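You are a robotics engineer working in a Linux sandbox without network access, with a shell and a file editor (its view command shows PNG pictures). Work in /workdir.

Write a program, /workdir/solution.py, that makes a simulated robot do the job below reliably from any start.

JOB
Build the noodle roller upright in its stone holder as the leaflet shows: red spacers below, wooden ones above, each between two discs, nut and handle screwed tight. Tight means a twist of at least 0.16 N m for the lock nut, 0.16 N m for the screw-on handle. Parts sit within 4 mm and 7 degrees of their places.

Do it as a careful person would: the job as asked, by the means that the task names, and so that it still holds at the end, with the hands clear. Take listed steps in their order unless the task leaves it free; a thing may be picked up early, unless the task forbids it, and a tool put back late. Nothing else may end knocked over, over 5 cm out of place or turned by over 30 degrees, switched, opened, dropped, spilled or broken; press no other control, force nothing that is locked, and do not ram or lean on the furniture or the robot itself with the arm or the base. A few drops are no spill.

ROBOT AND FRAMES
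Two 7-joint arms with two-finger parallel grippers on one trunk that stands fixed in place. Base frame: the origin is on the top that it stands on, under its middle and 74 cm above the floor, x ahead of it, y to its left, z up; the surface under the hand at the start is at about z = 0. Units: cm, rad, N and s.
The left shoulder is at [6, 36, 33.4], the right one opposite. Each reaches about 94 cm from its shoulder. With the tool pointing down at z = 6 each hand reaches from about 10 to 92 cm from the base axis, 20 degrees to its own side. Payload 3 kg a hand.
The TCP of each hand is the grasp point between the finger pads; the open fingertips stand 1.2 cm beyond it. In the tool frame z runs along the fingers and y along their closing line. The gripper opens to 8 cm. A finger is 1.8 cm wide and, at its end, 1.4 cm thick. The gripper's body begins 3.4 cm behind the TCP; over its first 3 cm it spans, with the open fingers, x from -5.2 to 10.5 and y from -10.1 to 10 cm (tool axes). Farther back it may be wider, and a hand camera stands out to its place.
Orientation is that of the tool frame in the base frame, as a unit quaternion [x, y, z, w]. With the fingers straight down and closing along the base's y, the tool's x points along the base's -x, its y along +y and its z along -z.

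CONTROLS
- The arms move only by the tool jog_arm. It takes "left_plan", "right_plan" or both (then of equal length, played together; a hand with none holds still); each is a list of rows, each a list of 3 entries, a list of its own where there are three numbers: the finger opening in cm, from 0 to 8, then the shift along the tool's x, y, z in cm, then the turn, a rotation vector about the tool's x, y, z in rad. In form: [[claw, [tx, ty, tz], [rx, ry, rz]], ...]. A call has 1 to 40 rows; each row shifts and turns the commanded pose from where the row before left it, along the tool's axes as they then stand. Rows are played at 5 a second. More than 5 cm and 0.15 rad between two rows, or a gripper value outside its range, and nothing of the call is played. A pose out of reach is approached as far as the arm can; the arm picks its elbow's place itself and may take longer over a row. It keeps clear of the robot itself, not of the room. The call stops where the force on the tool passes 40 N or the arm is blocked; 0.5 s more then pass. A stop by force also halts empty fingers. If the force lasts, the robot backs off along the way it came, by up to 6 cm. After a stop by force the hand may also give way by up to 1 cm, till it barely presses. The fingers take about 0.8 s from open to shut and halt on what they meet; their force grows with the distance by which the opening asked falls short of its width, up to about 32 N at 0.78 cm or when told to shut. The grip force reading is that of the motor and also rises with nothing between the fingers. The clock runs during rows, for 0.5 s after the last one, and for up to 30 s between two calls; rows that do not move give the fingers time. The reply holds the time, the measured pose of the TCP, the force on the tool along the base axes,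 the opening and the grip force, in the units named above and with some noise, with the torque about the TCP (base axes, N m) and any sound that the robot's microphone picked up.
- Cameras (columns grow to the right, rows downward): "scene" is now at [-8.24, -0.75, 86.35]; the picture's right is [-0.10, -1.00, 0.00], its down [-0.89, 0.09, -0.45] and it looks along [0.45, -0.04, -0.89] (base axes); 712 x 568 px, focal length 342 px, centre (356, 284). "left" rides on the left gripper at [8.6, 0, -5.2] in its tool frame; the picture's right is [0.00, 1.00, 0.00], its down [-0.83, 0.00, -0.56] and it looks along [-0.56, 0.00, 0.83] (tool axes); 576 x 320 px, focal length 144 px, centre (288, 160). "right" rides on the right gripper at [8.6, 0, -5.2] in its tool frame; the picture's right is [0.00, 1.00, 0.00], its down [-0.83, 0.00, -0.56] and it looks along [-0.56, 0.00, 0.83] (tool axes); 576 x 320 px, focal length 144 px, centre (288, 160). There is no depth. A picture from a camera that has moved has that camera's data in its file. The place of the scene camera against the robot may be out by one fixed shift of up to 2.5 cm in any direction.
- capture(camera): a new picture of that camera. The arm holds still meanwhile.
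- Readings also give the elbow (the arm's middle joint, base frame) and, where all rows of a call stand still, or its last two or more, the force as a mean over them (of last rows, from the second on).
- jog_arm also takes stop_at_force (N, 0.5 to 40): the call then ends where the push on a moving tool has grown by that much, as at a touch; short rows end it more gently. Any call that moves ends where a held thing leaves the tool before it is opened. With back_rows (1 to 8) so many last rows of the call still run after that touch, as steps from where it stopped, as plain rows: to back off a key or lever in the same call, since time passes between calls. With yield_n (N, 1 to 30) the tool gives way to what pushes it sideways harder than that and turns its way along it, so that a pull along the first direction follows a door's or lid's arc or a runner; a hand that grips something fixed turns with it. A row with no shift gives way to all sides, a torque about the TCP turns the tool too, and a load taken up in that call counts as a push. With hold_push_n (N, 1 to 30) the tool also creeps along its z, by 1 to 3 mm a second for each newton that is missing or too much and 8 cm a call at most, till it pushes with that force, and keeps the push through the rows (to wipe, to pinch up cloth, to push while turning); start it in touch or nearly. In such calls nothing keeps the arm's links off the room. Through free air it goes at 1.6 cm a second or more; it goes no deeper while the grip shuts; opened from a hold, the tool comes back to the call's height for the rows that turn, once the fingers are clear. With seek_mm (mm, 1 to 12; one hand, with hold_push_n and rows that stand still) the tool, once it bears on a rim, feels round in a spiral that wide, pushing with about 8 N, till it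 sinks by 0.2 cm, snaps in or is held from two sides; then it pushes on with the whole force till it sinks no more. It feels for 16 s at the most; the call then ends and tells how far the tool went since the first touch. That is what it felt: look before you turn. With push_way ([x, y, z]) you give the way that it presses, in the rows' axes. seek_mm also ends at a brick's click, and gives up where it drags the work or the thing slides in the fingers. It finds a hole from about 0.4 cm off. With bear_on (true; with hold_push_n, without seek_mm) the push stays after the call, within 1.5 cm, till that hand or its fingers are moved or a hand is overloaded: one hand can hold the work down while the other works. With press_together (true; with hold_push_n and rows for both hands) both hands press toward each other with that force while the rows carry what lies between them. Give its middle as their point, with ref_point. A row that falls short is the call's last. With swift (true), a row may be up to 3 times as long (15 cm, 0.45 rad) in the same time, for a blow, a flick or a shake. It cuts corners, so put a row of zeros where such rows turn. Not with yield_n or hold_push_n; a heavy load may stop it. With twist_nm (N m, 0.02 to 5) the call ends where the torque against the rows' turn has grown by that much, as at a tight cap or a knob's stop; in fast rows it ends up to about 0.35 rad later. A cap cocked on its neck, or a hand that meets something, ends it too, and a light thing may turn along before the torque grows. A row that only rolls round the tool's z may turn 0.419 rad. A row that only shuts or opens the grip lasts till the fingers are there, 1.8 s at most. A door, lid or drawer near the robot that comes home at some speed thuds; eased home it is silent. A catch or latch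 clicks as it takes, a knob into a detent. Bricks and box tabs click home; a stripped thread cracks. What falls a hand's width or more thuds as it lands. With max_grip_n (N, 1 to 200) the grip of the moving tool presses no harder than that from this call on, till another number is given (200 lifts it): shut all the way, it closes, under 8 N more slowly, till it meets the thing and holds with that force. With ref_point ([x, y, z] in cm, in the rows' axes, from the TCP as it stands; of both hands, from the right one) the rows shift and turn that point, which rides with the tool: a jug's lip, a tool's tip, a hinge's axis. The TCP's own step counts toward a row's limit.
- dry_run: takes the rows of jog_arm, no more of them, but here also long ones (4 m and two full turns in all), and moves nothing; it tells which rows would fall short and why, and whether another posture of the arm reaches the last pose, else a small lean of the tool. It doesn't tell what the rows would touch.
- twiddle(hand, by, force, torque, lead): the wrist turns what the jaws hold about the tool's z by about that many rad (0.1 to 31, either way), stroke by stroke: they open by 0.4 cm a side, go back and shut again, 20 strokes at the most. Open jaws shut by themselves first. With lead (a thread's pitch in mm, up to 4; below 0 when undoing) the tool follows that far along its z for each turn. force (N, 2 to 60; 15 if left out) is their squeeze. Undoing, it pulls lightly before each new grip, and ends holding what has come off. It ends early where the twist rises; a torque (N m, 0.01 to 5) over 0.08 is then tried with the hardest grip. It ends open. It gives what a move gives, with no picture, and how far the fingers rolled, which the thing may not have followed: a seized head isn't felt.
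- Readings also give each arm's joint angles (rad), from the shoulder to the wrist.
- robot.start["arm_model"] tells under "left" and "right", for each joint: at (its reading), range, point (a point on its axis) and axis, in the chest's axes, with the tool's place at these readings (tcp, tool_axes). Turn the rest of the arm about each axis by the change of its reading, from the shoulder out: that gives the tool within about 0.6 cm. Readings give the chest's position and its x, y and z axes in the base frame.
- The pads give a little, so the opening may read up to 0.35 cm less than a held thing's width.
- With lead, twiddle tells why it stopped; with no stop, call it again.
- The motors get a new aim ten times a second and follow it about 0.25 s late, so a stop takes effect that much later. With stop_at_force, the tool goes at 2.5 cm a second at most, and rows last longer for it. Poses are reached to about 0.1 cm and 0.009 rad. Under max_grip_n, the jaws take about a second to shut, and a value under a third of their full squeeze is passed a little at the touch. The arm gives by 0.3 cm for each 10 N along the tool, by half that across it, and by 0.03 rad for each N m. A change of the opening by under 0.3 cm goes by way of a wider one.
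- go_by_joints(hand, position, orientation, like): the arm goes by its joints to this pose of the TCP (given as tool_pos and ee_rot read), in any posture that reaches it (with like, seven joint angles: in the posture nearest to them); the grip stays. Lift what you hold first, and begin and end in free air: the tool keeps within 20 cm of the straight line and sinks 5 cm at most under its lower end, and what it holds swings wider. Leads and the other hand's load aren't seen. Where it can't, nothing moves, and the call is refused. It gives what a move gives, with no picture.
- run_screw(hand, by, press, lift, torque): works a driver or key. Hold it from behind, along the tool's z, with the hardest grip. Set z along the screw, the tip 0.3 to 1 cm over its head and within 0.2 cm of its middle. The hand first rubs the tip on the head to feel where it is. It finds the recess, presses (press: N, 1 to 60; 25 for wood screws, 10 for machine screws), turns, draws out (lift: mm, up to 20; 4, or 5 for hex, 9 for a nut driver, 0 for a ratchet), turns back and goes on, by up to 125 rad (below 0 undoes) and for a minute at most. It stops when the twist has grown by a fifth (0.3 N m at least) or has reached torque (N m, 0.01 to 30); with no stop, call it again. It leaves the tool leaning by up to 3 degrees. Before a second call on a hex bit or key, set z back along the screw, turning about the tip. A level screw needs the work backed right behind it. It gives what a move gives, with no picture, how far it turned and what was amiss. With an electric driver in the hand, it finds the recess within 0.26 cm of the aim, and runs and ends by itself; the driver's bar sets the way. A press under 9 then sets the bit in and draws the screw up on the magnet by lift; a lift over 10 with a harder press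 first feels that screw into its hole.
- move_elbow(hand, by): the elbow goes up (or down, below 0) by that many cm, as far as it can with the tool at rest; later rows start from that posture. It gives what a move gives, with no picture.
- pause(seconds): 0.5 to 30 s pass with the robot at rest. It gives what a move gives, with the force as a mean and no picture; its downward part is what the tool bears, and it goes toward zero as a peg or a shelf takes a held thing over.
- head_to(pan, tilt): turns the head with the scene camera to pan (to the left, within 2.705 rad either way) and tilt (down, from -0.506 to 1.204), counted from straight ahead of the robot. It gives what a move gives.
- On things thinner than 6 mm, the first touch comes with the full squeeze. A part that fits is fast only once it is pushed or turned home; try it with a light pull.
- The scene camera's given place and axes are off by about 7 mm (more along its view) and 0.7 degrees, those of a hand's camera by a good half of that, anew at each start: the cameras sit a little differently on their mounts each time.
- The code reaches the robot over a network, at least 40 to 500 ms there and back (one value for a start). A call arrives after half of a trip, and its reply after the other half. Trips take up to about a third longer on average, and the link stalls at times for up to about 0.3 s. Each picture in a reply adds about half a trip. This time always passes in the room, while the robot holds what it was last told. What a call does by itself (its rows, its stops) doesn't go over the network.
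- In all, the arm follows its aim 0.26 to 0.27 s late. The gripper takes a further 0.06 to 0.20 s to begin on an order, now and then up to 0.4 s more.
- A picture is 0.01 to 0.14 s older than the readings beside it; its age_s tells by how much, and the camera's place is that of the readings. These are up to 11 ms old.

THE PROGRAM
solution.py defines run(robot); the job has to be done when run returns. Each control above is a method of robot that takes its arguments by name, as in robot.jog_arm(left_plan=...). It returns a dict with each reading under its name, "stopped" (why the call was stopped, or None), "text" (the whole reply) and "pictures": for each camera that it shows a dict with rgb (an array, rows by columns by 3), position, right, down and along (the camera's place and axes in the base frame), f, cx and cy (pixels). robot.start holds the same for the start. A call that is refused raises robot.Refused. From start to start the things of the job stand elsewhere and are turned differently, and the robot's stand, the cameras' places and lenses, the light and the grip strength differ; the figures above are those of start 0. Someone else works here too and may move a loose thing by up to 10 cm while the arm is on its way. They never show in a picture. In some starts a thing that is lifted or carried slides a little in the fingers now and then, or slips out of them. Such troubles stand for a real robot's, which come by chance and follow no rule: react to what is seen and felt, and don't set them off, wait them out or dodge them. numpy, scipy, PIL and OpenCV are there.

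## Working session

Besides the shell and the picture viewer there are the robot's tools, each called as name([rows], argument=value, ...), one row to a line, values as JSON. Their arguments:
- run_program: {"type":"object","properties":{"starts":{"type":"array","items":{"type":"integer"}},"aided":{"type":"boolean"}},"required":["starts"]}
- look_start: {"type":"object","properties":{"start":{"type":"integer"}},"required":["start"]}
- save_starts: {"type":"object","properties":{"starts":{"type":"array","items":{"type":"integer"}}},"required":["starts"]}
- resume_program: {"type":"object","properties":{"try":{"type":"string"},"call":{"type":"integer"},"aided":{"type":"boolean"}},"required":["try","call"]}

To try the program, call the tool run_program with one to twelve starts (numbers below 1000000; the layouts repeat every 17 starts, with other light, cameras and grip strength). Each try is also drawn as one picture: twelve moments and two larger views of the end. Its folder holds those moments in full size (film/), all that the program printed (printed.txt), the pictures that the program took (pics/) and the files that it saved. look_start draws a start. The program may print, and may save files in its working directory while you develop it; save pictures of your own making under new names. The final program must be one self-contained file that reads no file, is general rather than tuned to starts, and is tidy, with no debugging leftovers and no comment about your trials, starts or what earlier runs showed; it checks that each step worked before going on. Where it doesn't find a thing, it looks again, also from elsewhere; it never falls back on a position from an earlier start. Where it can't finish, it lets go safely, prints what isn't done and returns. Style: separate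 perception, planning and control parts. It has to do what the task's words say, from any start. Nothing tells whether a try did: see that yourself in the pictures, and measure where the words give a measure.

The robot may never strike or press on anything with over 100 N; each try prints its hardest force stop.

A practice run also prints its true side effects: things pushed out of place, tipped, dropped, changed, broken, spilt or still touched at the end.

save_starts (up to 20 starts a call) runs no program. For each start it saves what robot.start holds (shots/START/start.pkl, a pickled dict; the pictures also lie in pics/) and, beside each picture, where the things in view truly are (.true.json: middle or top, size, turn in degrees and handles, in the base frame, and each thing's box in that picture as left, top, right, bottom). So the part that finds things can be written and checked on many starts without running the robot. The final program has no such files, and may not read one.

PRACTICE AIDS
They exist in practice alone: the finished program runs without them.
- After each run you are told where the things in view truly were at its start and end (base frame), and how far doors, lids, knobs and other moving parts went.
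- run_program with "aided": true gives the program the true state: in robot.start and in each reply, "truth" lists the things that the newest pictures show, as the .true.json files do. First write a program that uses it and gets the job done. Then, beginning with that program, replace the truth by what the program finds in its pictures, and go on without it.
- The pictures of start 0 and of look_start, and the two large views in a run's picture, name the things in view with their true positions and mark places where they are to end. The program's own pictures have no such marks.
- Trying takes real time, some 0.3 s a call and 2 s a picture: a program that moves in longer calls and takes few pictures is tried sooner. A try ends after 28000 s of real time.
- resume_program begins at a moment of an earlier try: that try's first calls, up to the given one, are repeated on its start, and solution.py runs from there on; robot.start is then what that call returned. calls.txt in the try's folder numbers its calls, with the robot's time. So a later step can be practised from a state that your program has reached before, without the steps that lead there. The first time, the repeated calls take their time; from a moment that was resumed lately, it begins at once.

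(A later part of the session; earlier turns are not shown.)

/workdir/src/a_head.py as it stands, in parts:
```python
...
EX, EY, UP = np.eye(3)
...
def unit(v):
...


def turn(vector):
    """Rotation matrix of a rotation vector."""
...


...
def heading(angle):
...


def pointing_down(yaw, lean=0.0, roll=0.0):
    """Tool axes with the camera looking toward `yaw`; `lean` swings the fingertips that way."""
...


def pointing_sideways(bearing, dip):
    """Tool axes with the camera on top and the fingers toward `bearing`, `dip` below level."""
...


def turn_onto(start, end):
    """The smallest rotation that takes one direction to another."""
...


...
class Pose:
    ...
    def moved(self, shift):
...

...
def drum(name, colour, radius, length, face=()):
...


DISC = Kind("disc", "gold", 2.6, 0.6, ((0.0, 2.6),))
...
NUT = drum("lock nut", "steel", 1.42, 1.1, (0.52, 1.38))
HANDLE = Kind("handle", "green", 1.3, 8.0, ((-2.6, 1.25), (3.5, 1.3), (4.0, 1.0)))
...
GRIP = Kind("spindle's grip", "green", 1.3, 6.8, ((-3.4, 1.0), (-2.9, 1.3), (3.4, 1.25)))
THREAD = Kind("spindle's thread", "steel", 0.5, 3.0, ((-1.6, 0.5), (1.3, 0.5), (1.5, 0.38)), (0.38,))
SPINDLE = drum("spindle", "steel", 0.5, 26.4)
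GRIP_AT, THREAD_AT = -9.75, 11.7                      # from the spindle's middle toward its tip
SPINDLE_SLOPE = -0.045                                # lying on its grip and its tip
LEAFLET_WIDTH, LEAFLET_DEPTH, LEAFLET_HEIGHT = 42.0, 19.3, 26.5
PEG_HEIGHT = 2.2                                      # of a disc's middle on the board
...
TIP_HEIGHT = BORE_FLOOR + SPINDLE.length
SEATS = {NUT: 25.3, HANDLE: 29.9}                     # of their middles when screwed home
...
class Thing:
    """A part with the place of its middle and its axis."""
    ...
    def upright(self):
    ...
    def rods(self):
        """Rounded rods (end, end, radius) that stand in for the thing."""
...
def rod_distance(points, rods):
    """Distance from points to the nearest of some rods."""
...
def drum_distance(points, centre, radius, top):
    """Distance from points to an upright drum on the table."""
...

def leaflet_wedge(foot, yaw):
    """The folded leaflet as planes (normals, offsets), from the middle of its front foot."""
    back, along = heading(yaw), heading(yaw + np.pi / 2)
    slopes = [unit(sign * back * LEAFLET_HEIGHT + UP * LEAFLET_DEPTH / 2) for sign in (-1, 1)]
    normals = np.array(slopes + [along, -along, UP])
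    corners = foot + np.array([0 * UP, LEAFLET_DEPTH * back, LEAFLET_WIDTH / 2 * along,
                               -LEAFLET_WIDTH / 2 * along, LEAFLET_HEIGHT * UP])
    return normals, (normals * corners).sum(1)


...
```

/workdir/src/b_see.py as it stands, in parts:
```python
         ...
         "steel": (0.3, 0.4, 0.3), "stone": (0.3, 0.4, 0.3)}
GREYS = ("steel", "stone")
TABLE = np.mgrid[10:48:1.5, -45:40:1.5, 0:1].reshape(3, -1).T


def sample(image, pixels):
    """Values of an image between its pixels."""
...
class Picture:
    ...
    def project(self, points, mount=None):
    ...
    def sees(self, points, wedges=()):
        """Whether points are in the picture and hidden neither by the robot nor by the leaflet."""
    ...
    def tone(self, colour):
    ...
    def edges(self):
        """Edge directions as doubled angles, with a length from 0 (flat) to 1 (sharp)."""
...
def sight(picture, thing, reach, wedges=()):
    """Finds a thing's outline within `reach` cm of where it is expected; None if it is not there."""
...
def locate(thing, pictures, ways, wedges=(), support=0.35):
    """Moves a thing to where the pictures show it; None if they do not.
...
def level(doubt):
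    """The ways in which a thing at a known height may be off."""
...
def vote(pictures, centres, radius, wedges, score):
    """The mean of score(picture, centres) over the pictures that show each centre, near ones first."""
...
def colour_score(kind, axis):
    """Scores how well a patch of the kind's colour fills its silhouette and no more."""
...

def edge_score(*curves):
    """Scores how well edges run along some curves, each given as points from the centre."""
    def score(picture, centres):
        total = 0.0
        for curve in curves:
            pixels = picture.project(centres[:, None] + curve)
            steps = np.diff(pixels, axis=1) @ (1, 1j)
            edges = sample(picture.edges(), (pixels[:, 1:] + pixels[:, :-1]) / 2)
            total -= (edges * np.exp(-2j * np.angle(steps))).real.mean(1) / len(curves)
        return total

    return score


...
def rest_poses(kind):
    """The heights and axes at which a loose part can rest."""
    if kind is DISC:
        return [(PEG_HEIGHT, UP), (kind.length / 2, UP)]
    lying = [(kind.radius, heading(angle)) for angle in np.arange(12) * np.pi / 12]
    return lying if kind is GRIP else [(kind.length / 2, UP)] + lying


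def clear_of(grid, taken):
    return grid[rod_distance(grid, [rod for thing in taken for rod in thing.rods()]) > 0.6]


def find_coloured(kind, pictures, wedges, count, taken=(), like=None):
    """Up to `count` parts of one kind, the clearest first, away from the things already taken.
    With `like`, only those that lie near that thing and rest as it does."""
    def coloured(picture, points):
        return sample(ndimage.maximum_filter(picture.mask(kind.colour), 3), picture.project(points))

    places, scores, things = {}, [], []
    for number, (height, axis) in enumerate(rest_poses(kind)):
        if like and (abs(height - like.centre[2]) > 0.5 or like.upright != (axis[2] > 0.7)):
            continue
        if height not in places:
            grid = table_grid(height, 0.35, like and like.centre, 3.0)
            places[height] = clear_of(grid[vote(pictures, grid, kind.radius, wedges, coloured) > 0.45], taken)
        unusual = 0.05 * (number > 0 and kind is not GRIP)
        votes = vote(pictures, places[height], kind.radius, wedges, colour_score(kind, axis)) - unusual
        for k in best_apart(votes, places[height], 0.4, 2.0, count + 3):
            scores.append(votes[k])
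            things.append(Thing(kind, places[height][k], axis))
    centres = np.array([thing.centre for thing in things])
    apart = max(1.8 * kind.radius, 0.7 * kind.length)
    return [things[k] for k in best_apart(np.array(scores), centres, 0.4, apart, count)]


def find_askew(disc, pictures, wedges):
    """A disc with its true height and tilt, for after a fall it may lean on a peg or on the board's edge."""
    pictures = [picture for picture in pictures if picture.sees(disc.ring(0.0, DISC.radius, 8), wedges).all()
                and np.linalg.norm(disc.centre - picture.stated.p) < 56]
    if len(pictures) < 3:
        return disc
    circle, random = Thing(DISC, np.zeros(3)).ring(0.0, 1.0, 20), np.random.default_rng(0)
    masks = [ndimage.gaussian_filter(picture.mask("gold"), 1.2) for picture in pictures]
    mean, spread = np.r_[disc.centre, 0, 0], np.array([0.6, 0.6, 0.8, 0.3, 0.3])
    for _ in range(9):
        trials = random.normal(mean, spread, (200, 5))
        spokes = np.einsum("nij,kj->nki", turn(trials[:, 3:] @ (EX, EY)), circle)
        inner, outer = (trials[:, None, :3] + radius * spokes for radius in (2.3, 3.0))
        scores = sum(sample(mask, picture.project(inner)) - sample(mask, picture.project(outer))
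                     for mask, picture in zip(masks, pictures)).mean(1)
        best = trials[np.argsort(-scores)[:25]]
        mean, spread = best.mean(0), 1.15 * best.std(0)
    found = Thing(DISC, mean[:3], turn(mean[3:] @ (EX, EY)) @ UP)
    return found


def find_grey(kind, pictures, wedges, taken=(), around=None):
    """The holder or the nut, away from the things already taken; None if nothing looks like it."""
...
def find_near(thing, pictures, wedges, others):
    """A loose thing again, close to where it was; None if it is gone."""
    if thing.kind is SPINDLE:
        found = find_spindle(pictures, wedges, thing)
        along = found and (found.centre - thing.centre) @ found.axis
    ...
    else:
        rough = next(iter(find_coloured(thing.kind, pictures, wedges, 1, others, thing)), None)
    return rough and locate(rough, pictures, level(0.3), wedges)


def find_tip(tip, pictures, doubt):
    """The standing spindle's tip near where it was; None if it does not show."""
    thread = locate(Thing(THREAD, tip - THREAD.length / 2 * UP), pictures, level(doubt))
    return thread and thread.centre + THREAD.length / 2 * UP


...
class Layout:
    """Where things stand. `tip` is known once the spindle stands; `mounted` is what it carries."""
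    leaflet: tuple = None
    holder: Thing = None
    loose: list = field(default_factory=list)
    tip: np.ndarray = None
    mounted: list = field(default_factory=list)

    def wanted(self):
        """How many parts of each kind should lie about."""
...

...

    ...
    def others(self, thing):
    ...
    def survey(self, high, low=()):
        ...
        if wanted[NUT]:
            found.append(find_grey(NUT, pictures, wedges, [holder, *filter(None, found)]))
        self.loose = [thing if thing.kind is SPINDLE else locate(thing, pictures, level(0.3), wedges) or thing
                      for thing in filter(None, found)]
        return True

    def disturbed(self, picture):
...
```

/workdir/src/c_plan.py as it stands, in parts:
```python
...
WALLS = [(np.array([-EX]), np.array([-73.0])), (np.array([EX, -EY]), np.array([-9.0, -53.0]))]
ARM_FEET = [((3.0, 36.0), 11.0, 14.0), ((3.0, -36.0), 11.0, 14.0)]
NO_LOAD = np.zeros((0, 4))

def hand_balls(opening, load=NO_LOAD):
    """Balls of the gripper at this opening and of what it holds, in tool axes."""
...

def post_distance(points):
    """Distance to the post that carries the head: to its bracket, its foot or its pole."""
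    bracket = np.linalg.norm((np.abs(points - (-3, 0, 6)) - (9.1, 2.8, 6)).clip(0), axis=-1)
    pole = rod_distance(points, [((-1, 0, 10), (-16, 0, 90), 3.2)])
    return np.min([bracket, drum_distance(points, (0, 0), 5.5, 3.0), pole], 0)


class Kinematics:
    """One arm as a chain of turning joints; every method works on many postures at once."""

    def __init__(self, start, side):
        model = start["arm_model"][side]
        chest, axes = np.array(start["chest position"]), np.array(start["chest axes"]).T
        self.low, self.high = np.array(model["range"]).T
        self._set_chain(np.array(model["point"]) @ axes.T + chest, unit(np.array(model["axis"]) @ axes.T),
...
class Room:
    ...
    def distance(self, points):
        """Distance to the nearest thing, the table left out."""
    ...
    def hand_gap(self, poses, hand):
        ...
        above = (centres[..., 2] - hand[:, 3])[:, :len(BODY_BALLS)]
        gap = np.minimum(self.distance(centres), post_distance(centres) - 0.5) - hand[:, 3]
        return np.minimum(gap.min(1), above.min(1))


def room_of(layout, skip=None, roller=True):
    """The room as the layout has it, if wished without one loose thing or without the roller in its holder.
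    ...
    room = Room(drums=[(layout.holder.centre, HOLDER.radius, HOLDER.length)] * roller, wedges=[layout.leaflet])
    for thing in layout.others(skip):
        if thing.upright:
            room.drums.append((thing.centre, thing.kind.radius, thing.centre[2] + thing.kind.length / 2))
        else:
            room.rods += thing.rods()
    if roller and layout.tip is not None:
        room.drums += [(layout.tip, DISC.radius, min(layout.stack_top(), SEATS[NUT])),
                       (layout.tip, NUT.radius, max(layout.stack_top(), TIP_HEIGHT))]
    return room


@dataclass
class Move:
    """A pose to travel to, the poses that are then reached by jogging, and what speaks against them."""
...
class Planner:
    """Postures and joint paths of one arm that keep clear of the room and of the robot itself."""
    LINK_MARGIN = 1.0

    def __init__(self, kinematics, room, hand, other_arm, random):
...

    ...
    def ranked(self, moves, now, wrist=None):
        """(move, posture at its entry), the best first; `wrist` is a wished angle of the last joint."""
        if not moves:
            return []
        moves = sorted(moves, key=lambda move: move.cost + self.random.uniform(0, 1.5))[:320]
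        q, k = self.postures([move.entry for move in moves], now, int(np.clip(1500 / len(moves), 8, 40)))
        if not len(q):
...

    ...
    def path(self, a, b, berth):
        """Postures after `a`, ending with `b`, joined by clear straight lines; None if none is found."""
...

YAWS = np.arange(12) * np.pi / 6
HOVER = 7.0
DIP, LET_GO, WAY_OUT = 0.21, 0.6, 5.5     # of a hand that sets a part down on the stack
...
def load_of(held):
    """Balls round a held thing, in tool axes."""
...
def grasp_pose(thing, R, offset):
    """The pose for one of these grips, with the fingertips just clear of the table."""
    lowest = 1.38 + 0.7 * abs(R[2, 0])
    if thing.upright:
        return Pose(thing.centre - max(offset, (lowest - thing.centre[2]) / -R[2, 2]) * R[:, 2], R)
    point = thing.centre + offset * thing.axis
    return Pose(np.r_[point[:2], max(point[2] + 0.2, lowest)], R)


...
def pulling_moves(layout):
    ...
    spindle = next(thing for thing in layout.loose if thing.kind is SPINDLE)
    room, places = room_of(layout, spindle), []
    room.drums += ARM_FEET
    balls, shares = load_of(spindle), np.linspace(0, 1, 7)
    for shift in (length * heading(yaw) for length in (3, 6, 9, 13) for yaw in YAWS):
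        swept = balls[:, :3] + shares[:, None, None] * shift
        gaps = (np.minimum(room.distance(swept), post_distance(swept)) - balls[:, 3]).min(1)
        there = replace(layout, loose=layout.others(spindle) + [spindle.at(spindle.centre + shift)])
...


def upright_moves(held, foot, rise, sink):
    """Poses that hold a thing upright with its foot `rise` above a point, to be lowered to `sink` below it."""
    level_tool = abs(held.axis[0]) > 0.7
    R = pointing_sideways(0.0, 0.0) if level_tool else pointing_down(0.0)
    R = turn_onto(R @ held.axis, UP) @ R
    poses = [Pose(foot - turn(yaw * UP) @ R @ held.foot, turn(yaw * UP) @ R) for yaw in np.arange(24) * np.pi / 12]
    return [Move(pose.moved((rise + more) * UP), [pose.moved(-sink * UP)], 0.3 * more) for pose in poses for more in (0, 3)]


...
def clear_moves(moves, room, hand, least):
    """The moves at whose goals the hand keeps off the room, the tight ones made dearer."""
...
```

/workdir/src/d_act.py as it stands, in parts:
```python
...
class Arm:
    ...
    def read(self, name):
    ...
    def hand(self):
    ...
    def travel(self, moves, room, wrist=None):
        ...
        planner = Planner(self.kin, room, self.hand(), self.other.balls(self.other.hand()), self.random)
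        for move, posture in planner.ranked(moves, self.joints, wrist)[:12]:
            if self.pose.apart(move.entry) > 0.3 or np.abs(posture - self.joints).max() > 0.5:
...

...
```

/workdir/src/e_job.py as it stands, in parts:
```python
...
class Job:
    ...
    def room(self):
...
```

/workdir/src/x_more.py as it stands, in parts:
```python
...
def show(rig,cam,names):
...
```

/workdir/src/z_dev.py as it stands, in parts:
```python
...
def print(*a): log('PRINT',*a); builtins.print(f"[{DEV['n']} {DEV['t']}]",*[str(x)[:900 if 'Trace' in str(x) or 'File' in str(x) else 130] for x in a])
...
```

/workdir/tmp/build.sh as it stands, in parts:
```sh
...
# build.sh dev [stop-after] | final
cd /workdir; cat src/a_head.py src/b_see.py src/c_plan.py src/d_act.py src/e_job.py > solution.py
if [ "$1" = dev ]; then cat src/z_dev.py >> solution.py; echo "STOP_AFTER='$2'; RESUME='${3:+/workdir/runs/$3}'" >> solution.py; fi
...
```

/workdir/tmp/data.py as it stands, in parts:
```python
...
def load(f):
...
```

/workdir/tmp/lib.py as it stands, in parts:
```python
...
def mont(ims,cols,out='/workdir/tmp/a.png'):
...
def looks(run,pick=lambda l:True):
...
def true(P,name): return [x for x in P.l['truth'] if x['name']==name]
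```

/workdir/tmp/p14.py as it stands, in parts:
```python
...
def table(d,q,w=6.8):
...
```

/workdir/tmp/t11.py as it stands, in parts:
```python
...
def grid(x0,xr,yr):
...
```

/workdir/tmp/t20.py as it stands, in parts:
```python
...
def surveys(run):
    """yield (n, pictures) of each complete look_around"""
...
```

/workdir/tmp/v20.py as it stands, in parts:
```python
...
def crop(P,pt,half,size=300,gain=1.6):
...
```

```bash
cd /workdir && python3 - <<'E'
s=open('src/b_see.py').read()
s=s.replace('''    found = Thing(DISC, mean[:3], turn(mean[3:] @ (EX, EY)) @ UP)
    return found
''','''    if np.linalg.norm(mean[3:]) > ASKEW:
        return Thing(DISC, mean[:3], turn(mean[3:] @ (EX, EY)) @ UP)
    heights = [height for height, _ in rest_poses(DISC) if abs(height - mean[2]) < 0.45]
    return Thing(DISC, np.r_[mean[:2], (heights or mean[2:])[0]])
''')
s=s.replace('''GREYS = ("steel", "stone")
''','''GREYS = ("steel", "stone")
ASKEW = 0.19                # a disc that seems to tilt less than this lies level
''')
open('src/b_see.py','w').write(s)
E
cd tmp; cat > v31.py <<'E'
from t20 import *
from v20 import crop
ims=[]
for run,k,name in (('020_start10',1,'long spacer'),('020_start8',2,'short spacer'),('018_start7',1,'long spacer')):
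    g=surveys(run)[k]; Ps=looks(run,lambda l:g[0]<=l['n']<=g[-1]+12)
    T={tuple(x['centre']):x for P in Ps for x in true(P,name) if x['centre'][2]<6}; print(run,T.values())
    c=np.array(max(T.values(),key=lambda x:abs(np.sin(np.radians(x['tilt']))))['centre'])
    Ps=sorted([P for P in Ps if P.sees(c)],key=lambda P:np.linalg.norm(c-P.stated.p))[:6]
    ims+=[crop(P,c,P.focal*4/np.linalg.norm(c-P.stated.p),240,1.4) for P in Ps]; ims+=[np.zeros_like(ims[0])]*(6-len(Ps))
mont(ims,6)
E
python3 v31.py
```

```text
020_start10 dict_values([{'name': 'long spacer', 'centre': [46.8, 7.1, 1.3], 'size': [2.8, 2.8, 2.5], 'yaw': -71.0, 'tilt': 0, 'foot_top_z': [0.0, 2.5]}])
020_start8 dict_values([{'name': 'short spacer', 'centre': [42.9, -3.3, 0.6], 'size': [2.8, 2.8, 1.3], 'yaw': -124.0, 'tilt': 0, 'foot_top_z': [0.0, 1.3]}])
018_start7 dict_values([{'name': 'long spacer', 'centre': [23.9, -0.6, 1.3], 'size': [2.8, 2.8, 2.5], 'yaw': -107.0, 'tilt': 0, 'foot_top_z': [0.0, 2.5]}, {'name': 'long spacer', 'centre': [42.0, -4.3, 1.3], 'size': [2.8, 2.8, 2.5], 'yaw': -81.0, 'tilt': 0, 'foot_top_z': [0.0, 2.5]}, {'name': 'long spacer', 'centre': [30.9, -4.5, 1.3], 'size': [2.8, 2.8, 2.5], 'yaw': -78.0, 'tilt': 0, 'foot_top_z': [0.0, 2.5]}])
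```

View /workdir/tmp/a.png

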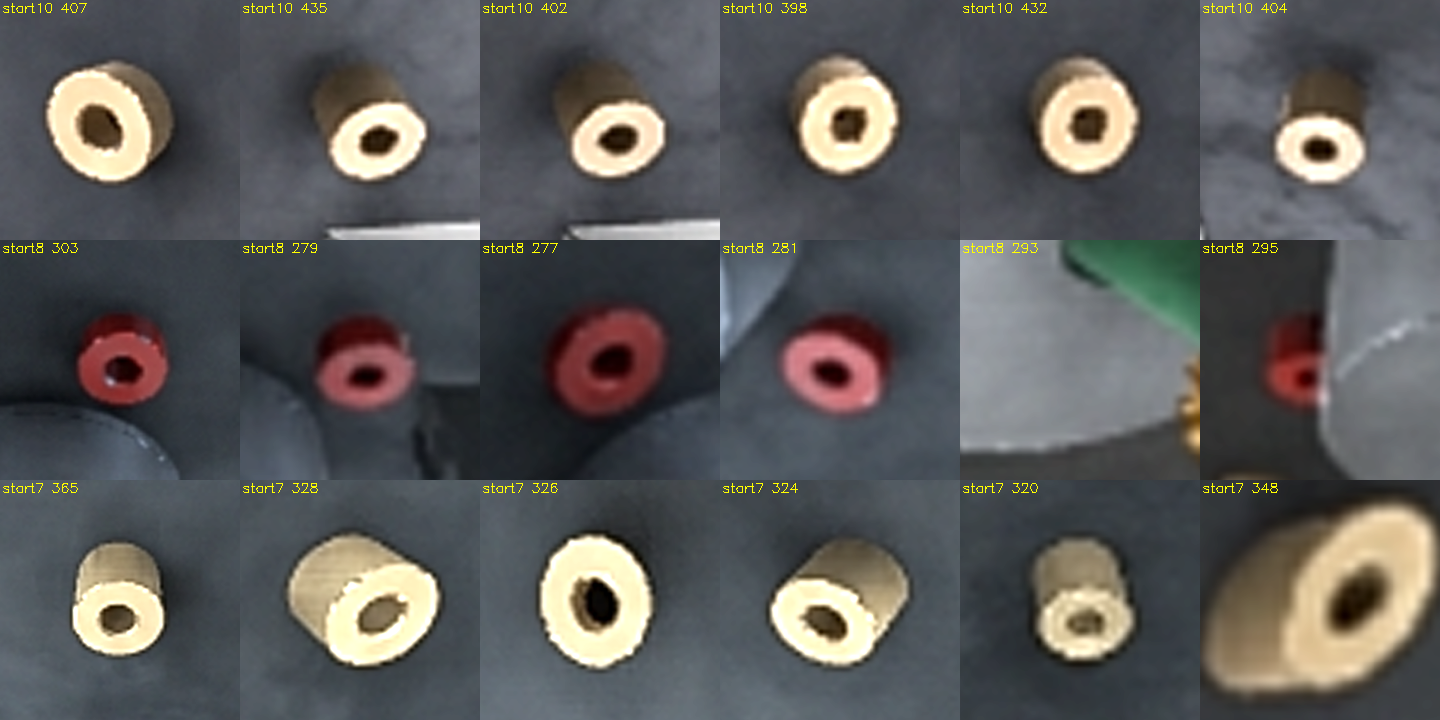

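```bash
cd /workdir/tmp && python3 - <<'E'
from lib import *
for run in sorted(glob.glob('/workdir/runs/020_*')):
    L=pickle.load(open(run+'/looks.pkl','rb'))
    H=[x for l in L for x in l['truth'] if x['name']=='stone holder']
    l=L[-1]; print(os.path.basename(run),H and H[-1]['centre'],[(x['name'][:6],x['centre'],x['tilt']) for x in l['truth'] if x['name'] in('roller spindle','screw-on handle','lock nut')])
E
ls ../runs/020_start1/film | tail -3; cat > v32.py <<'E'
from v20 import *
ims=[]
for run in ('020_start1','020_start8','020_start13'):
    Ps=looks(run,lambda l:l['n']<32 or l['held'] and l['held'].kind is HANDLE)
    c=np.array([x for P in Ps for x in true(P,'screw-on handle')][0]['centre'])
    A=sorted([P for P in Ps if P.l['n']<32 and P.sees(c)],key=lambda P:np.linalg.norm(c-P.stated.p))[:3]
    ims+=[crop(P,c,P.focal*6/np.linalg.norm(c-P.stated.p),300,1.4) for P in A]
    ims+=[crop(P,P.l['tip'],40,300,1.2) for P in Ps if P.l['held']][:1]
mont(ims,4)
E
python3 v32.py
```

```text
020_start1 [] [('roller', [36.6, -3.6, 14.2], 0), ('lock n', [36.6, -3.6, 25.3], 0), ('screw-', [36.6, -3.6, 29.9], 0)]
020_start10 [] [('roller', [36.6, -8.5, 14.2], 0), ('lock n', [36.7, -8.4, 25.3], 0), ('screw-', [36.7, -8.4, 29.9], 0)]
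020_start11 [] [('roller', [31.5, -13.6, 14.2], 0), ('lock n', [30.9, 17.6, 0.6], 0), ('screw-', [35.0, 23.5, 4.0], 0)]
020_start13 [] [('roller', [36.6, -18.5, 14.2], 0), ('lock n', [36.6, -18.5, 25.3], 0), ('screw-', [36.6, -18.5, 29.9], 0)]
020_start14 [36.5, -8.5, 2.5] [('roller', [36.6, -8.6, 14.2], 0), ('lock n', [36.7, -8.6, 25.3], 0), ('screw-', [36.7, -8.6, 29.9], 0)]
020_start2 [] [('roller', [36.5, -18.4, 14.2], 0), ('lock n', [36.5, -18.4, 25.3], 0), ('screw-', [36.5, -18.3, 29.9], 0)]
020_start3 [] [('roller', [36.5, -8.4, 14.2], 0), ('lock n', [36.5, -8.4, 25.3], 0), ('screw-', [36.5, -8.4, 29.9], 0)]
020_start4 [] [('roller', [36.5, -8.4, 14.2], 0), ('lock n', [36.5, -8.4, 26.2], 0), ('screw-', [46.1, 23.9, 4.0], 0)]
020_start5 [36.5, -8.5, 2.5] [('roller', [36.5, -8.5, 14.2], 0), ('lock n', [26.7, 27.2, 0.6], 0), ('screw-', [39.8, 27.8, 4.0], 0)]
020_start6 [] [('roller', [36.4, -8.6, 14.2], 0), ('lock n', [36.4, -8.6, 25.3], 0), ('screw-', [36.4, -8.6, 29.9], 0)]
020_start8 [] [('roller', [36.6, -8.5, 14.2], 0), ('lock n', [36.6, -8.5, 25.3], 0), ('screw-', [36.6, -8.5, 29.9], 0)]
020_start9 [] [('roller', [31.0, -8.7, 14.2], 0), ('lock n', [30.9, -8.8, 25.1], 180), ('screw-', [36.5, 27.2, 4.0], 0)]
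09_829s.png
10_974s.png
11_1126s.png
```

View /workdir/tmp/a.png

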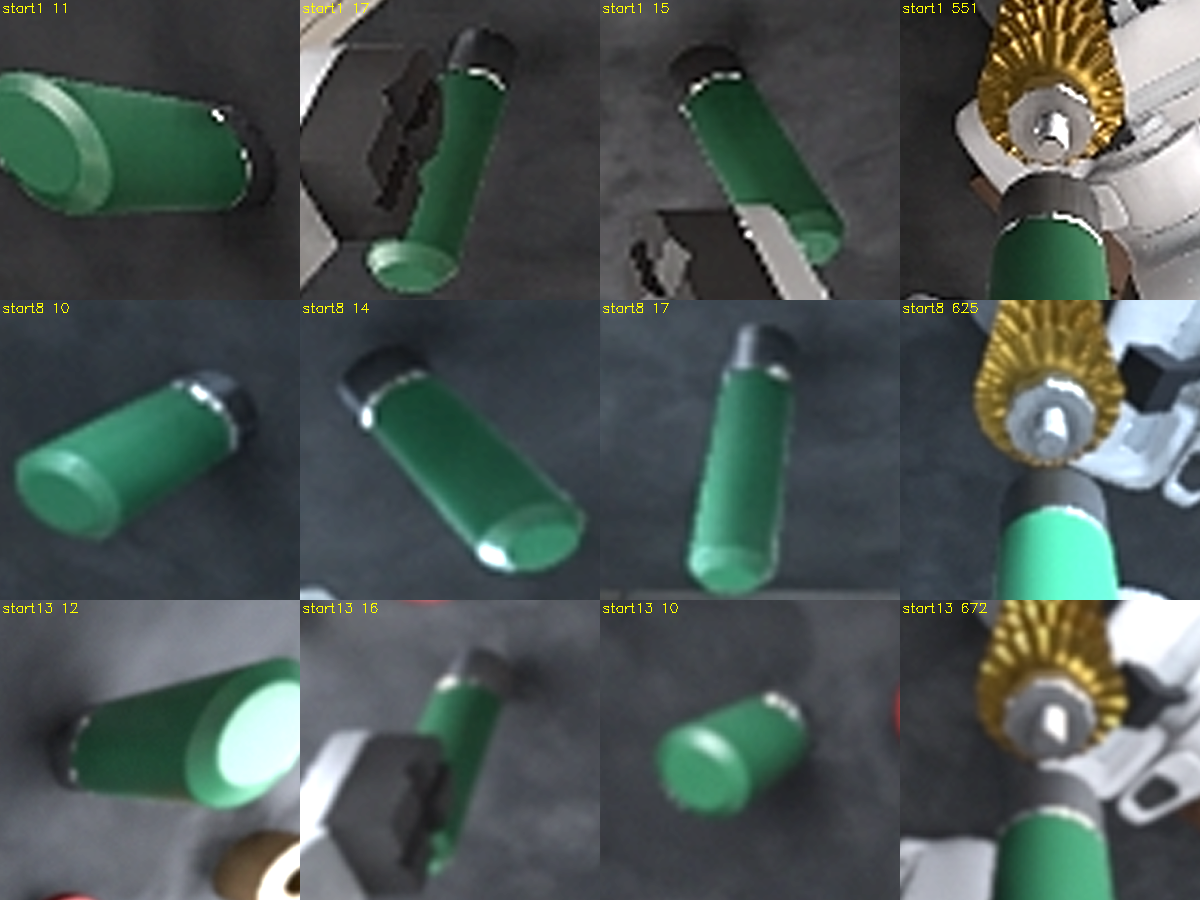

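```bash
cd /workdir/tmp && python3 - <<'E'
from lib import *
for run in sorted(os.path.basename(r) for r in glob.glob('/workdir/runs/020_*')+glob.glob('/workdir/runs/018_*')):
    if not os.path.exists(f'/workdir/runs/{run}/looks.pkl'): continue
    for P in looks(run,lambda l:l.get('held') and l['held'].kind is HANDLE):
        tip=P.l['tip']; x=true(P,'lock nut')
        if not x: continue
        c=np.array(x[0]['centre']); a=find_tip(tip,[P],.25); nut=Thing(NUT,np.r_[tip[:2],25.3]); b=locate(nut,[P],level(.25)); sg=sight(P,nut,.5)
        d=locate(Thing(DISC,np.r_[tip[:2],24.3]),[P],level(.25))
        print(run,P.l['n'],'prior',(tip-c)[:2],'thread',None if a is None else (a-c)[:2],'nut',b and (b.centre-c)[:2],round(sg.support,2),'disc',d and (d.centre-c)[:2])
E
```

```text
018_start0 616 prior [-0.03 -0.  ] thread [ 0.2  -0.11] nut [ 0.13 -0.07] 0.4 disc [ 0.33 -0.09]
018_start4 796 prior [-0.07  0.03] thread [0.1 0.1] nut [-0.19 -0.08] 0.49 disc [0.16 0.22]
018_start7 928 prior [-0.11  0.01] thread [ 0.1  -0.04] nut [ 0.07 -0.05] 0.61 disc [ 0.14 -0.05]
018_start7 935 prior [ 0.1  -0.04] thread [0.05 0.08] nut [ 0.04 -0.  ] 0.58 disc [ 0.14 -0.02]
018_start7 1050 prior [-0.02  0.02] thread [ 0.03 -0.1 ] nut [ 0.05 -0.04] 0.54 disc [ 0.11 -0.  ]
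018_start7 1057 prior [ 0.1  -0.04] thread [0.1  0.09] nut [ 0.06 -0.01] 0.51 disc [0.16 0.07]
018_start7 1172 prior [0.1  0.03] thread [0.2  0.13] nut [ 0.12 -0.01] 0.5 disc [0.19 0.05]
018_start7 1178 prior [0.15 0.08] thread [0.17 0.11] nut [ 0.1 -0. ] 0.48 disc [ 0.16 -0.04]
020_start1 551 prior [-0.07  0.03] thread [0.01 0.07] nut None 0.38 disc [-0.05  0.05]
020_start10 649 prior [0.05 0.11] thread [0.25 0.1 ] nut [-0.07  0.16] 0.46 disc [0.3  0.11]
020_start13 672 prior [ 0.05 -0.12] thread [-0.24 -0.58] nut [-0.   -0.12] 0.48 disc [0.23 0.07]
020_start13 679 prior [-0.24 -0.58] thread [-0.37 -0.56] nut [ 0.03 -0.13] 0.49 disc [-0.23 -0.16]
020_start14 557 prior [-0.15  0.13] thread [0.09 0.02] nut [-0.15  0.11] 0.49 disc [0.22 0.05]
020_start2 602 prior [ 0.07 -0.07] thread [0.06 0.17] nut [-0.04 -0.02] 0.43 disc [0.33 0.27]
020_start3 554 prior [0.04 0.01] thread [-0.07  0.14] nut [-0.16 -0.08] 0.38 disc [-0.07  0.14]
020_start6 614 prior [-0.05  0.03] thread [ 0.   -0.09] nut [-0.26  0.01] 0.45 disc [0.26 0.15]
020_start8 625 prior [-0.02 -0.03] thread [0.18 0.07] nut [-0.09 -0.18] 0.45 disc [0.3  0.18]
```

```bash
cd /workdir && cp -r src tmp/src_020 && python3 - <<'E'
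def edit(f,pairs):
    s=open(f).read()
    for a,b in pairs:
        assert s.count(a)==1,(f,a,s.count(a))
        s=s.replace(a,b)
    open(f,'w').write(s)

edit('src/a_head.py',[
('''SPINDLE = drum("spindle", "steel", 0.5, 26.4)
''','''SPINDLE = drum("spindle", "steel", 0.5, 26.4)
PEG = drum("peg", "wood", 1.0, 2.4)
FERRULE_AT = -3.3                                     # the middle of the handle's steel end
'''),
('''def leaflet_wedge(foot, yaw):''','''def post_distance(points):
    """Distance to the post that carries the head: to its bracket, its foot or its pole."""
    bracket = np.linalg.norm((np.abs(points - (-3, 0, 6)) - (9.1, 2.8, 6)).clip(0), axis=-1)
    pole = rod_distance(points, [((-1, 0, 10), (-16, 0, 90), 3.2)])
    return np.min([bracket, drum_distance(points, (0, 0), 5.5, 3.0), pole], 0)


def trunk_distance(points, berth=0.0):
    """Distance to the post or to an arm's foot, which gets a `berth`."""
    feet = [drum_distance(points, (3.0, y), 10.0, 16.0) - berth for y in (-36.0, 36.0)]
    return np.min(feet + [post_distance(points) - 0.5], 0)


def leaflet_wedge(foot, yaw):'''),
])

edit('src/b_see.py',[
('''def edge_score(*curves):''','''def end_score(kind, axis):
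    """Scores what tells how a part is turned: the dark bore in a spacer's end, the edges of a handle's ferrule."""
    def ferrule(picture, centres):
        points = np.vstack([Thing(kind, np.zeros(3), axis).ring(FERRULE_AT + along, 0.8, 6) for along in (-0.5, 0)])
        return 0.3 * sample(np.abs(picture.edges()), picture.project(centres[:, None] + points)).mean(1)

    def bore(picture, centres):
        facing = unit(picture.stated.p - centres) @ axis
        ends = centres + np.sign(facing)[:, None] * kind.length / 2 * axis
        brightness, ring = picture.tone("steel"), Thing(kind, np.zeros(3), axis).ring(0.0, 0.95, 8)
        around = np.percentile(sample(brightness, picture.project(ends[:, None] + ring)), 20, axis=1)
        return (1 - sample(brightness, picture.project(ends)) / (around + 1)).clip(0, 0.3) * (np.abs(facing) > 0.3)

    if kind is HANDLE and axis[2] < 0.7:
        return ferrule
    return bore if kind.face else lambda picture, centres: 0.0


def edge_score(*curves):'''),
('''    lying = [(kind.radius, heading(angle)) for angle in np.arange(12) * np.pi / 12]
''','''    lying = [(kind.radius, heading(angle)) for angle in np.arange(24 if kind is HANDLE else 12) * np.pi / 12]
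'''),
('''    return grid[rod_distance(grid, [rod for thing in taken for rod in thing.rods()]) > 0.6]
''','''    rods = [rod for thing in taken for rod in thing.rods()]
    return grid[(rod_distance(grid, rods) > 0.6) & (trunk_distance(grid) > 1.5)]
'''),
('''        if like and (abs(height - like.centre[2]) > 0.5 or like.upright != (axis[2] > 0.7)):
            continue
''','''        if like and abs(like.axis @ axis) < 0.7:
            continue
'''),
('''        unusual = 0.05 * (number > 0 and kind is not GRIP)
        votes = vote(pictures, places[height], kind.radius, wedges, colour_score(kind, axis)) - unusual
''','''        votes = sum(vote(pictures, places[height], kind.radius, wedges, score(kind, axis))
                    for score in (colour_score, end_score)) - 0.05 * (number > 0 and kind is not GRIP)
'''),
('''    for number, (height, axis) in enumerate(rest_poses(kind)):
''','''    poses = [(like.centre[2], like.axis)] if like and kind is DISC else rest_poses(kind)
    for number, (height, axis) in enumerate(poses):
'''),
('''    return rough and locate(rough, pictures, level(0.3), wedges)


def find_tip(tip, pictures, doubt):
    """The standing spindle's tip near where it was; None if it does not show."""
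    thread = locate(Thing(THREAD, tip - THREAD.length / 2 * UP), pictures, level(doubt))
    return thread and thread.centre + THREAD.length / 2 * UP
''','''    return rough and locate(rough, pictures, level(0.12 * thing.kind.radius + 0.15), wedges)


def find_tip(layout, pictures, doubt):
    """The standing spindle's tip near where it was, by its thread or by the nut on it; None if it does not show."""
    kind, height = (NUT, SEATS[NUT]) if NUT in layout.mounted else (THREAD, TIP_HEIGHT - THREAD.length / 2)
    mark = locate(Thing(kind, np.r_[layout.tip[:2], height]), pictures, level(doubt), support=0.3)
    return mark and np.r_[mark.centre[:2], TIP_HEIGHT]
'''),
('''    """Where things stand. `tip` is known once the spindle stands; `mounted` is what it carries."""
''','''    """Where things stand. `tip` is known once the spindle stands; `mounted` is what it carries.
    The `pegs` of the discs' board are where the discs were first seen."""
'''),
('''    mounted: list = field(default_factory=list)
''','''    mounted: list = field(default_factory=list)
    pegs: list = field(default_factory=list)
'''),
('''            found.append(find_grey(NUT, pictures, wedges, [holder, *filter(None, found)]))
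        self.loose = [thing if thing.kind is SPINDLE else locate(thing, pictures, level(0.3), wedges) or thing
                      for thing in filter(None, found)]
        return True
''','''            found.append(find_grey(NUT, pictures, wedges, [holder, *self.pegs, *filter(None, found)]))
        found = [find_askew(thing, pictures, wedges) if thing.kind is DISC and self.pegs else thing
                 for thing in filter(None, found)]
        self.loose = [thing if thing.kind is SPINDLE else locate(thing, pictures, level(0.3), wedges) or thing
                      for thing in found]
        return True
'''),
])

edit('src/c_plan.py',[
('''ARM_FEET = [((3.0, 36.0), 11.0, 14.0), ((3.0, -36.0), 11.0, 14.0)]
''','''FOOT_BERTH = 2.8            # the robot stops a hand this far from an arm's foot
'''),
('''def post_distance(points):
    """Distance to the post that carries the head: to its bracket, its foot or its pole."""
    bracket = np.linalg.norm((np.abs(points - (-3, 0, 6)) - (9.1, 2.8, 6)).clip(0), axis=-1)
    pole = rod_distance(points, [((-1, 0, 10), (-16, 0, 90), 3.2)])
    return np.min([bracket, drum_distance(points, (0, 0), 5.5, 3.0), pole], 0)


''',''),
('''        gap = np.minimum(self.distance(centres), post_distance(centres) - 0.5) - hand[:, 3]
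''','''        gap = np.minimum(self.distance(centres), trunk_distance(centres, FOOT_BERTH)) - hand[:, 3]
'''),
('''    for thing in layout.others(skip):
        if thing.upright:
            room.drums.append((thing.centre, thing.kind.radius, thing.centre[2] + thing.kind.length / 2))
''','''    for thing in layout.others(skip) + layout.pegs:
        if thing.upright:
            room.drums.append((thing.centre, thing.kind.radius, thing.ring(thing.kind.length / 2, thing.kind.radius)[:, 2].max()))
'''),
('''        """(move, posture at its entry), the best first; `wrist` is a wished angle of the last joint."""
        if not moves:
            return []
        moves = sorted(moves, key=lambda move: move.cost + self.random.uniform(0, 1.5))[:320]
        q, k''','''        """(move, posture at its entry), the best of each batch first; `wrist` is a wished angle of the last joint."""
        moves = sorted(moves, key=lambda move: move.cost + self.random.uniform(0, 1.5))
        for first in range(0, min(len(moves), 4 * self.BATCH), self.BATCH):
            yield from self._ranked(moves[first:first + self.BATCH], now, wrist)[:8]

    def _ranked(self, moves, now, wrist):
        q, k'''),
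('''    LINK_MARGIN = 1.0
''','''    LINK_MARGIN, BATCH = 1.0, 300
'''),
('''YAWS = np.arange(12) * np.pi / 6
''','''YAWS = np.arange(24) * np.pi / 12
LEANS = np.arange(-4, 5) * 0.16
'''),
('''    if thing.upright:
        leans = (0, -0.15, 0.15, -0.3, 0.3) if thing.kind is DISC and thing.centre[2] > 1 else (0, -0.12, 0.12)
        offset = {HANDLE: 2.0, DISC: 0.5}.get(thing.kind, 0.0)
        return [(pointing_down(yaw, lean), offset, 5 * abs(lean)) for yaw in YAWS for lean in leans]
    yaw = np.arctan2(-thing.axis[1], -thing.axis[0])
    if thing.kind is SPINDLE:
        return [(pointing_down(yaw, lean), offset, 3 * abs(lean) + 0.2 * rank)
                for rank, offset in enumerate(offsets) for lean in (0, -0.15, 0.15, -0.3, 0.3)]
    offset, flips = (1.0, (0,)) if thing.kind is HANDLE else (0.0, (0, np.pi))
    return [(pointing_down(yaw + flip, lean), offset, 5 * abs(lean)) for lean in (0, -0.15, 0.15) for flip in flips]
''','''    yaw, offset = np.arctan2(-thing.axis[1], -thing.axis[0]), 0.0
    if thing.kind is SPINDLE:
        return [(pointing_down(yaw, lean), offset, 3 * abs(lean) + 0.2 * rank)
                for rank, offset in enumerate(offsets) for lean in LEANS[2:-2]]
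    if thing.axis[2] == 1:
        yaws = [(angle, 0.0) for angle in YAWS]
    elif thing.upright:     # askew: the fingers have to meet its level diameter
        yaws = [(yaw + flip + swing, 8 * abs(swing)) for flip in (0, np.pi) for swing in (0, -0.15, 0.15, -0.3, 0.3)]
    elif thing.kind is HANDLE:
        yaws, offset = [(yaw, 0.0)], 1.0
    else:
        yaws = [(yaw, 0.0), (yaw + np.pi, 0.0)]
    return [(pointing_down(angle, lean), offset, cost + 5 * abs(lean)) for angle, cost in yaws for lean in LEANS]
'''),
('''    """The pose for one of these grips, with the fingertips just clear of the table."""
    lowest = 1.38 + 0.7 * abs(R[2, 0])
    if thing.upright:
        return Pose(thing.centre - max(offset, (lowest - thing.centre[2]) / -R[2, 2]) * R[:, 2], R)
    point = thing.centre + offset * thing.axis
    return Pose(np.r_[point[:2], max(point[2] + 0.2, lowest)], R)
''','''    """The pose for one of these grips, with the fingertips just clear of the table or the discs' board."""
    below_tcp = 1.38 + 0.5 * abs(R[2, 0])
    point = thing.centre + (offset if thing.kind is not DISC else 0.6) * thing.axis * (1, 1, 0)
    above = {DISC: below_tcp - 0.88, HANDLE: 2.0}.get(thing.kind, 0.0) if thing.upright else 0.2
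    return Pose(np.r_[point[:2], max(point[2] + offset * thing.axis[2] + above, below_tcp)], R)
'''),
('''    room, places = room_of(layout, spindle), []
    room.drums += ARM_FEET
''','''    room, places = room_of(layout, spindle), []
'''),
('''for length in (3, 6, 9, 13) for yaw in YAWS):''','''for length in (3, 6, 9, 13) for yaw in YAWS[::2]):'''),
('''np.minimum(room.distance(swept), post_distance(swept))''','''np.minimum(room.distance(swept), trunk_distance(swept, 1.0))'''),
('''    level_tool = abs(held.axis[0]) > 0.7
    R = pointing_sideways(0.0, 0.0) if level_tool else pointing_down(0.0)
    R = turn_onto(R @ held.axis, UP) @ R
    poses = [Pose(foot - turn(yaw * UP) @ R @ held.foot, turn(yaw * UP) @ R) for yaw in np.arange(24) * np.pi / 12]
    return [Move(pose.moved((rise + more) * UP), [pose.moved(-sink * UP)], 0.3 * more) for pose in poses for more in (0, 3)]
''','''    poses = [Pose(foot - R @ held.foot, R) for R in upright_axes(held)]
    return [Move(pose.moved((rise + more) * UP), [pose.moved(-sink * UP)], 0.3 * more)
            for pose in poses for more in (0, 3)]


def setting_moves(layout, held, start):
    """Ways to put a held part down, as it stood or lay, on a free spot of the table near `start`."""
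    spots = np.mgrid[18:48:3.0, -15:36:3.0, 0:1].reshape(3, -1).T
    spots = spots[rod_distance(spots, [rod for peg in layout.pegs for rod in peg.rods()]) > 10]
    spots = spots[np.argsort(-np.minimum(room_of(layout).distance(spots), trunk_distance(spots, 4.0)))[:30]]
    axes = upright_axes(held) if held.upright else [pointing_down(yaw) for yaw in YAWS]
    height = held.kind.length / 2 if held.upright else held.kind.radius
    poses = [Pose(spot + height * UP - R @ held.centre, R) for spot in spots for R in axes[::2]]
    moves = [Move(pose.moved(HOVER * UP), [pose], 0.03 * np.linalg.norm(pose.p - start)) for pose in poses]
    return clear_moves(moves, room_of(layout), hand_balls(8.0, load_of(held)), 1.0)


def offering_moves(held):
    """Poses in which the left hand holds out a part, its axis level, to the right hand."""
    moves = []
    for bearing in -np.pi / 2 + np.array([0, -0.3, 0.3]):
        R = pointing_sideways(bearing, 0.0) @ turn(np.pi / 4 * UP)
        R = turn_onto(R @ held.axis, -R[:, 2]) @ R
        moves += [Move(Pose((x, 0, 46) - R @ held.centre, R), cost=abs(bearing + np.pi / 2)) for x in (38, 46)]
    return moves


def accepting_moves(part, giver):
    """Poses from which a hand goes straight on to take a part by its far end, across the giver's fingers."""
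    across = unit(np.cross(giver.R[:, 1], part.axis))
    axes = [np.array([np.cross(side * across, part.axis), side * across, part.axis]).T for side in (1, -1)]
    return [Move(Pose(part.centre - 1.5 * HOVER * part.axis, R)) for R in axes]
'''),
('''def upright_moves(held, foot, rise, sink):''','''def upright_axes(held):
    """Tool axes, all round, with which a held thing stands upright."""
    R = pointing_down(0.0)
    return [turn(yaw * UP) @ turn_onto(R @ held.axis, UP) @ R for yaw in YAWS]


def upright_moves(held, foot, rise, sink):'''),
])
edit('src/d_act.py',[
('''planner.ranked(moves, self.joints, wrist)[:12]:''','''planner.ranked(moves, self.joints, wrist):'''),
])
E
grep -n "offset \* thing.axis\[2\]" src/c_plan.py
```

```text
341:    return Pose(np.r_[point[:2], max(point[2] + offset * thing.axis[2] + above, below_tcp)], R)
```

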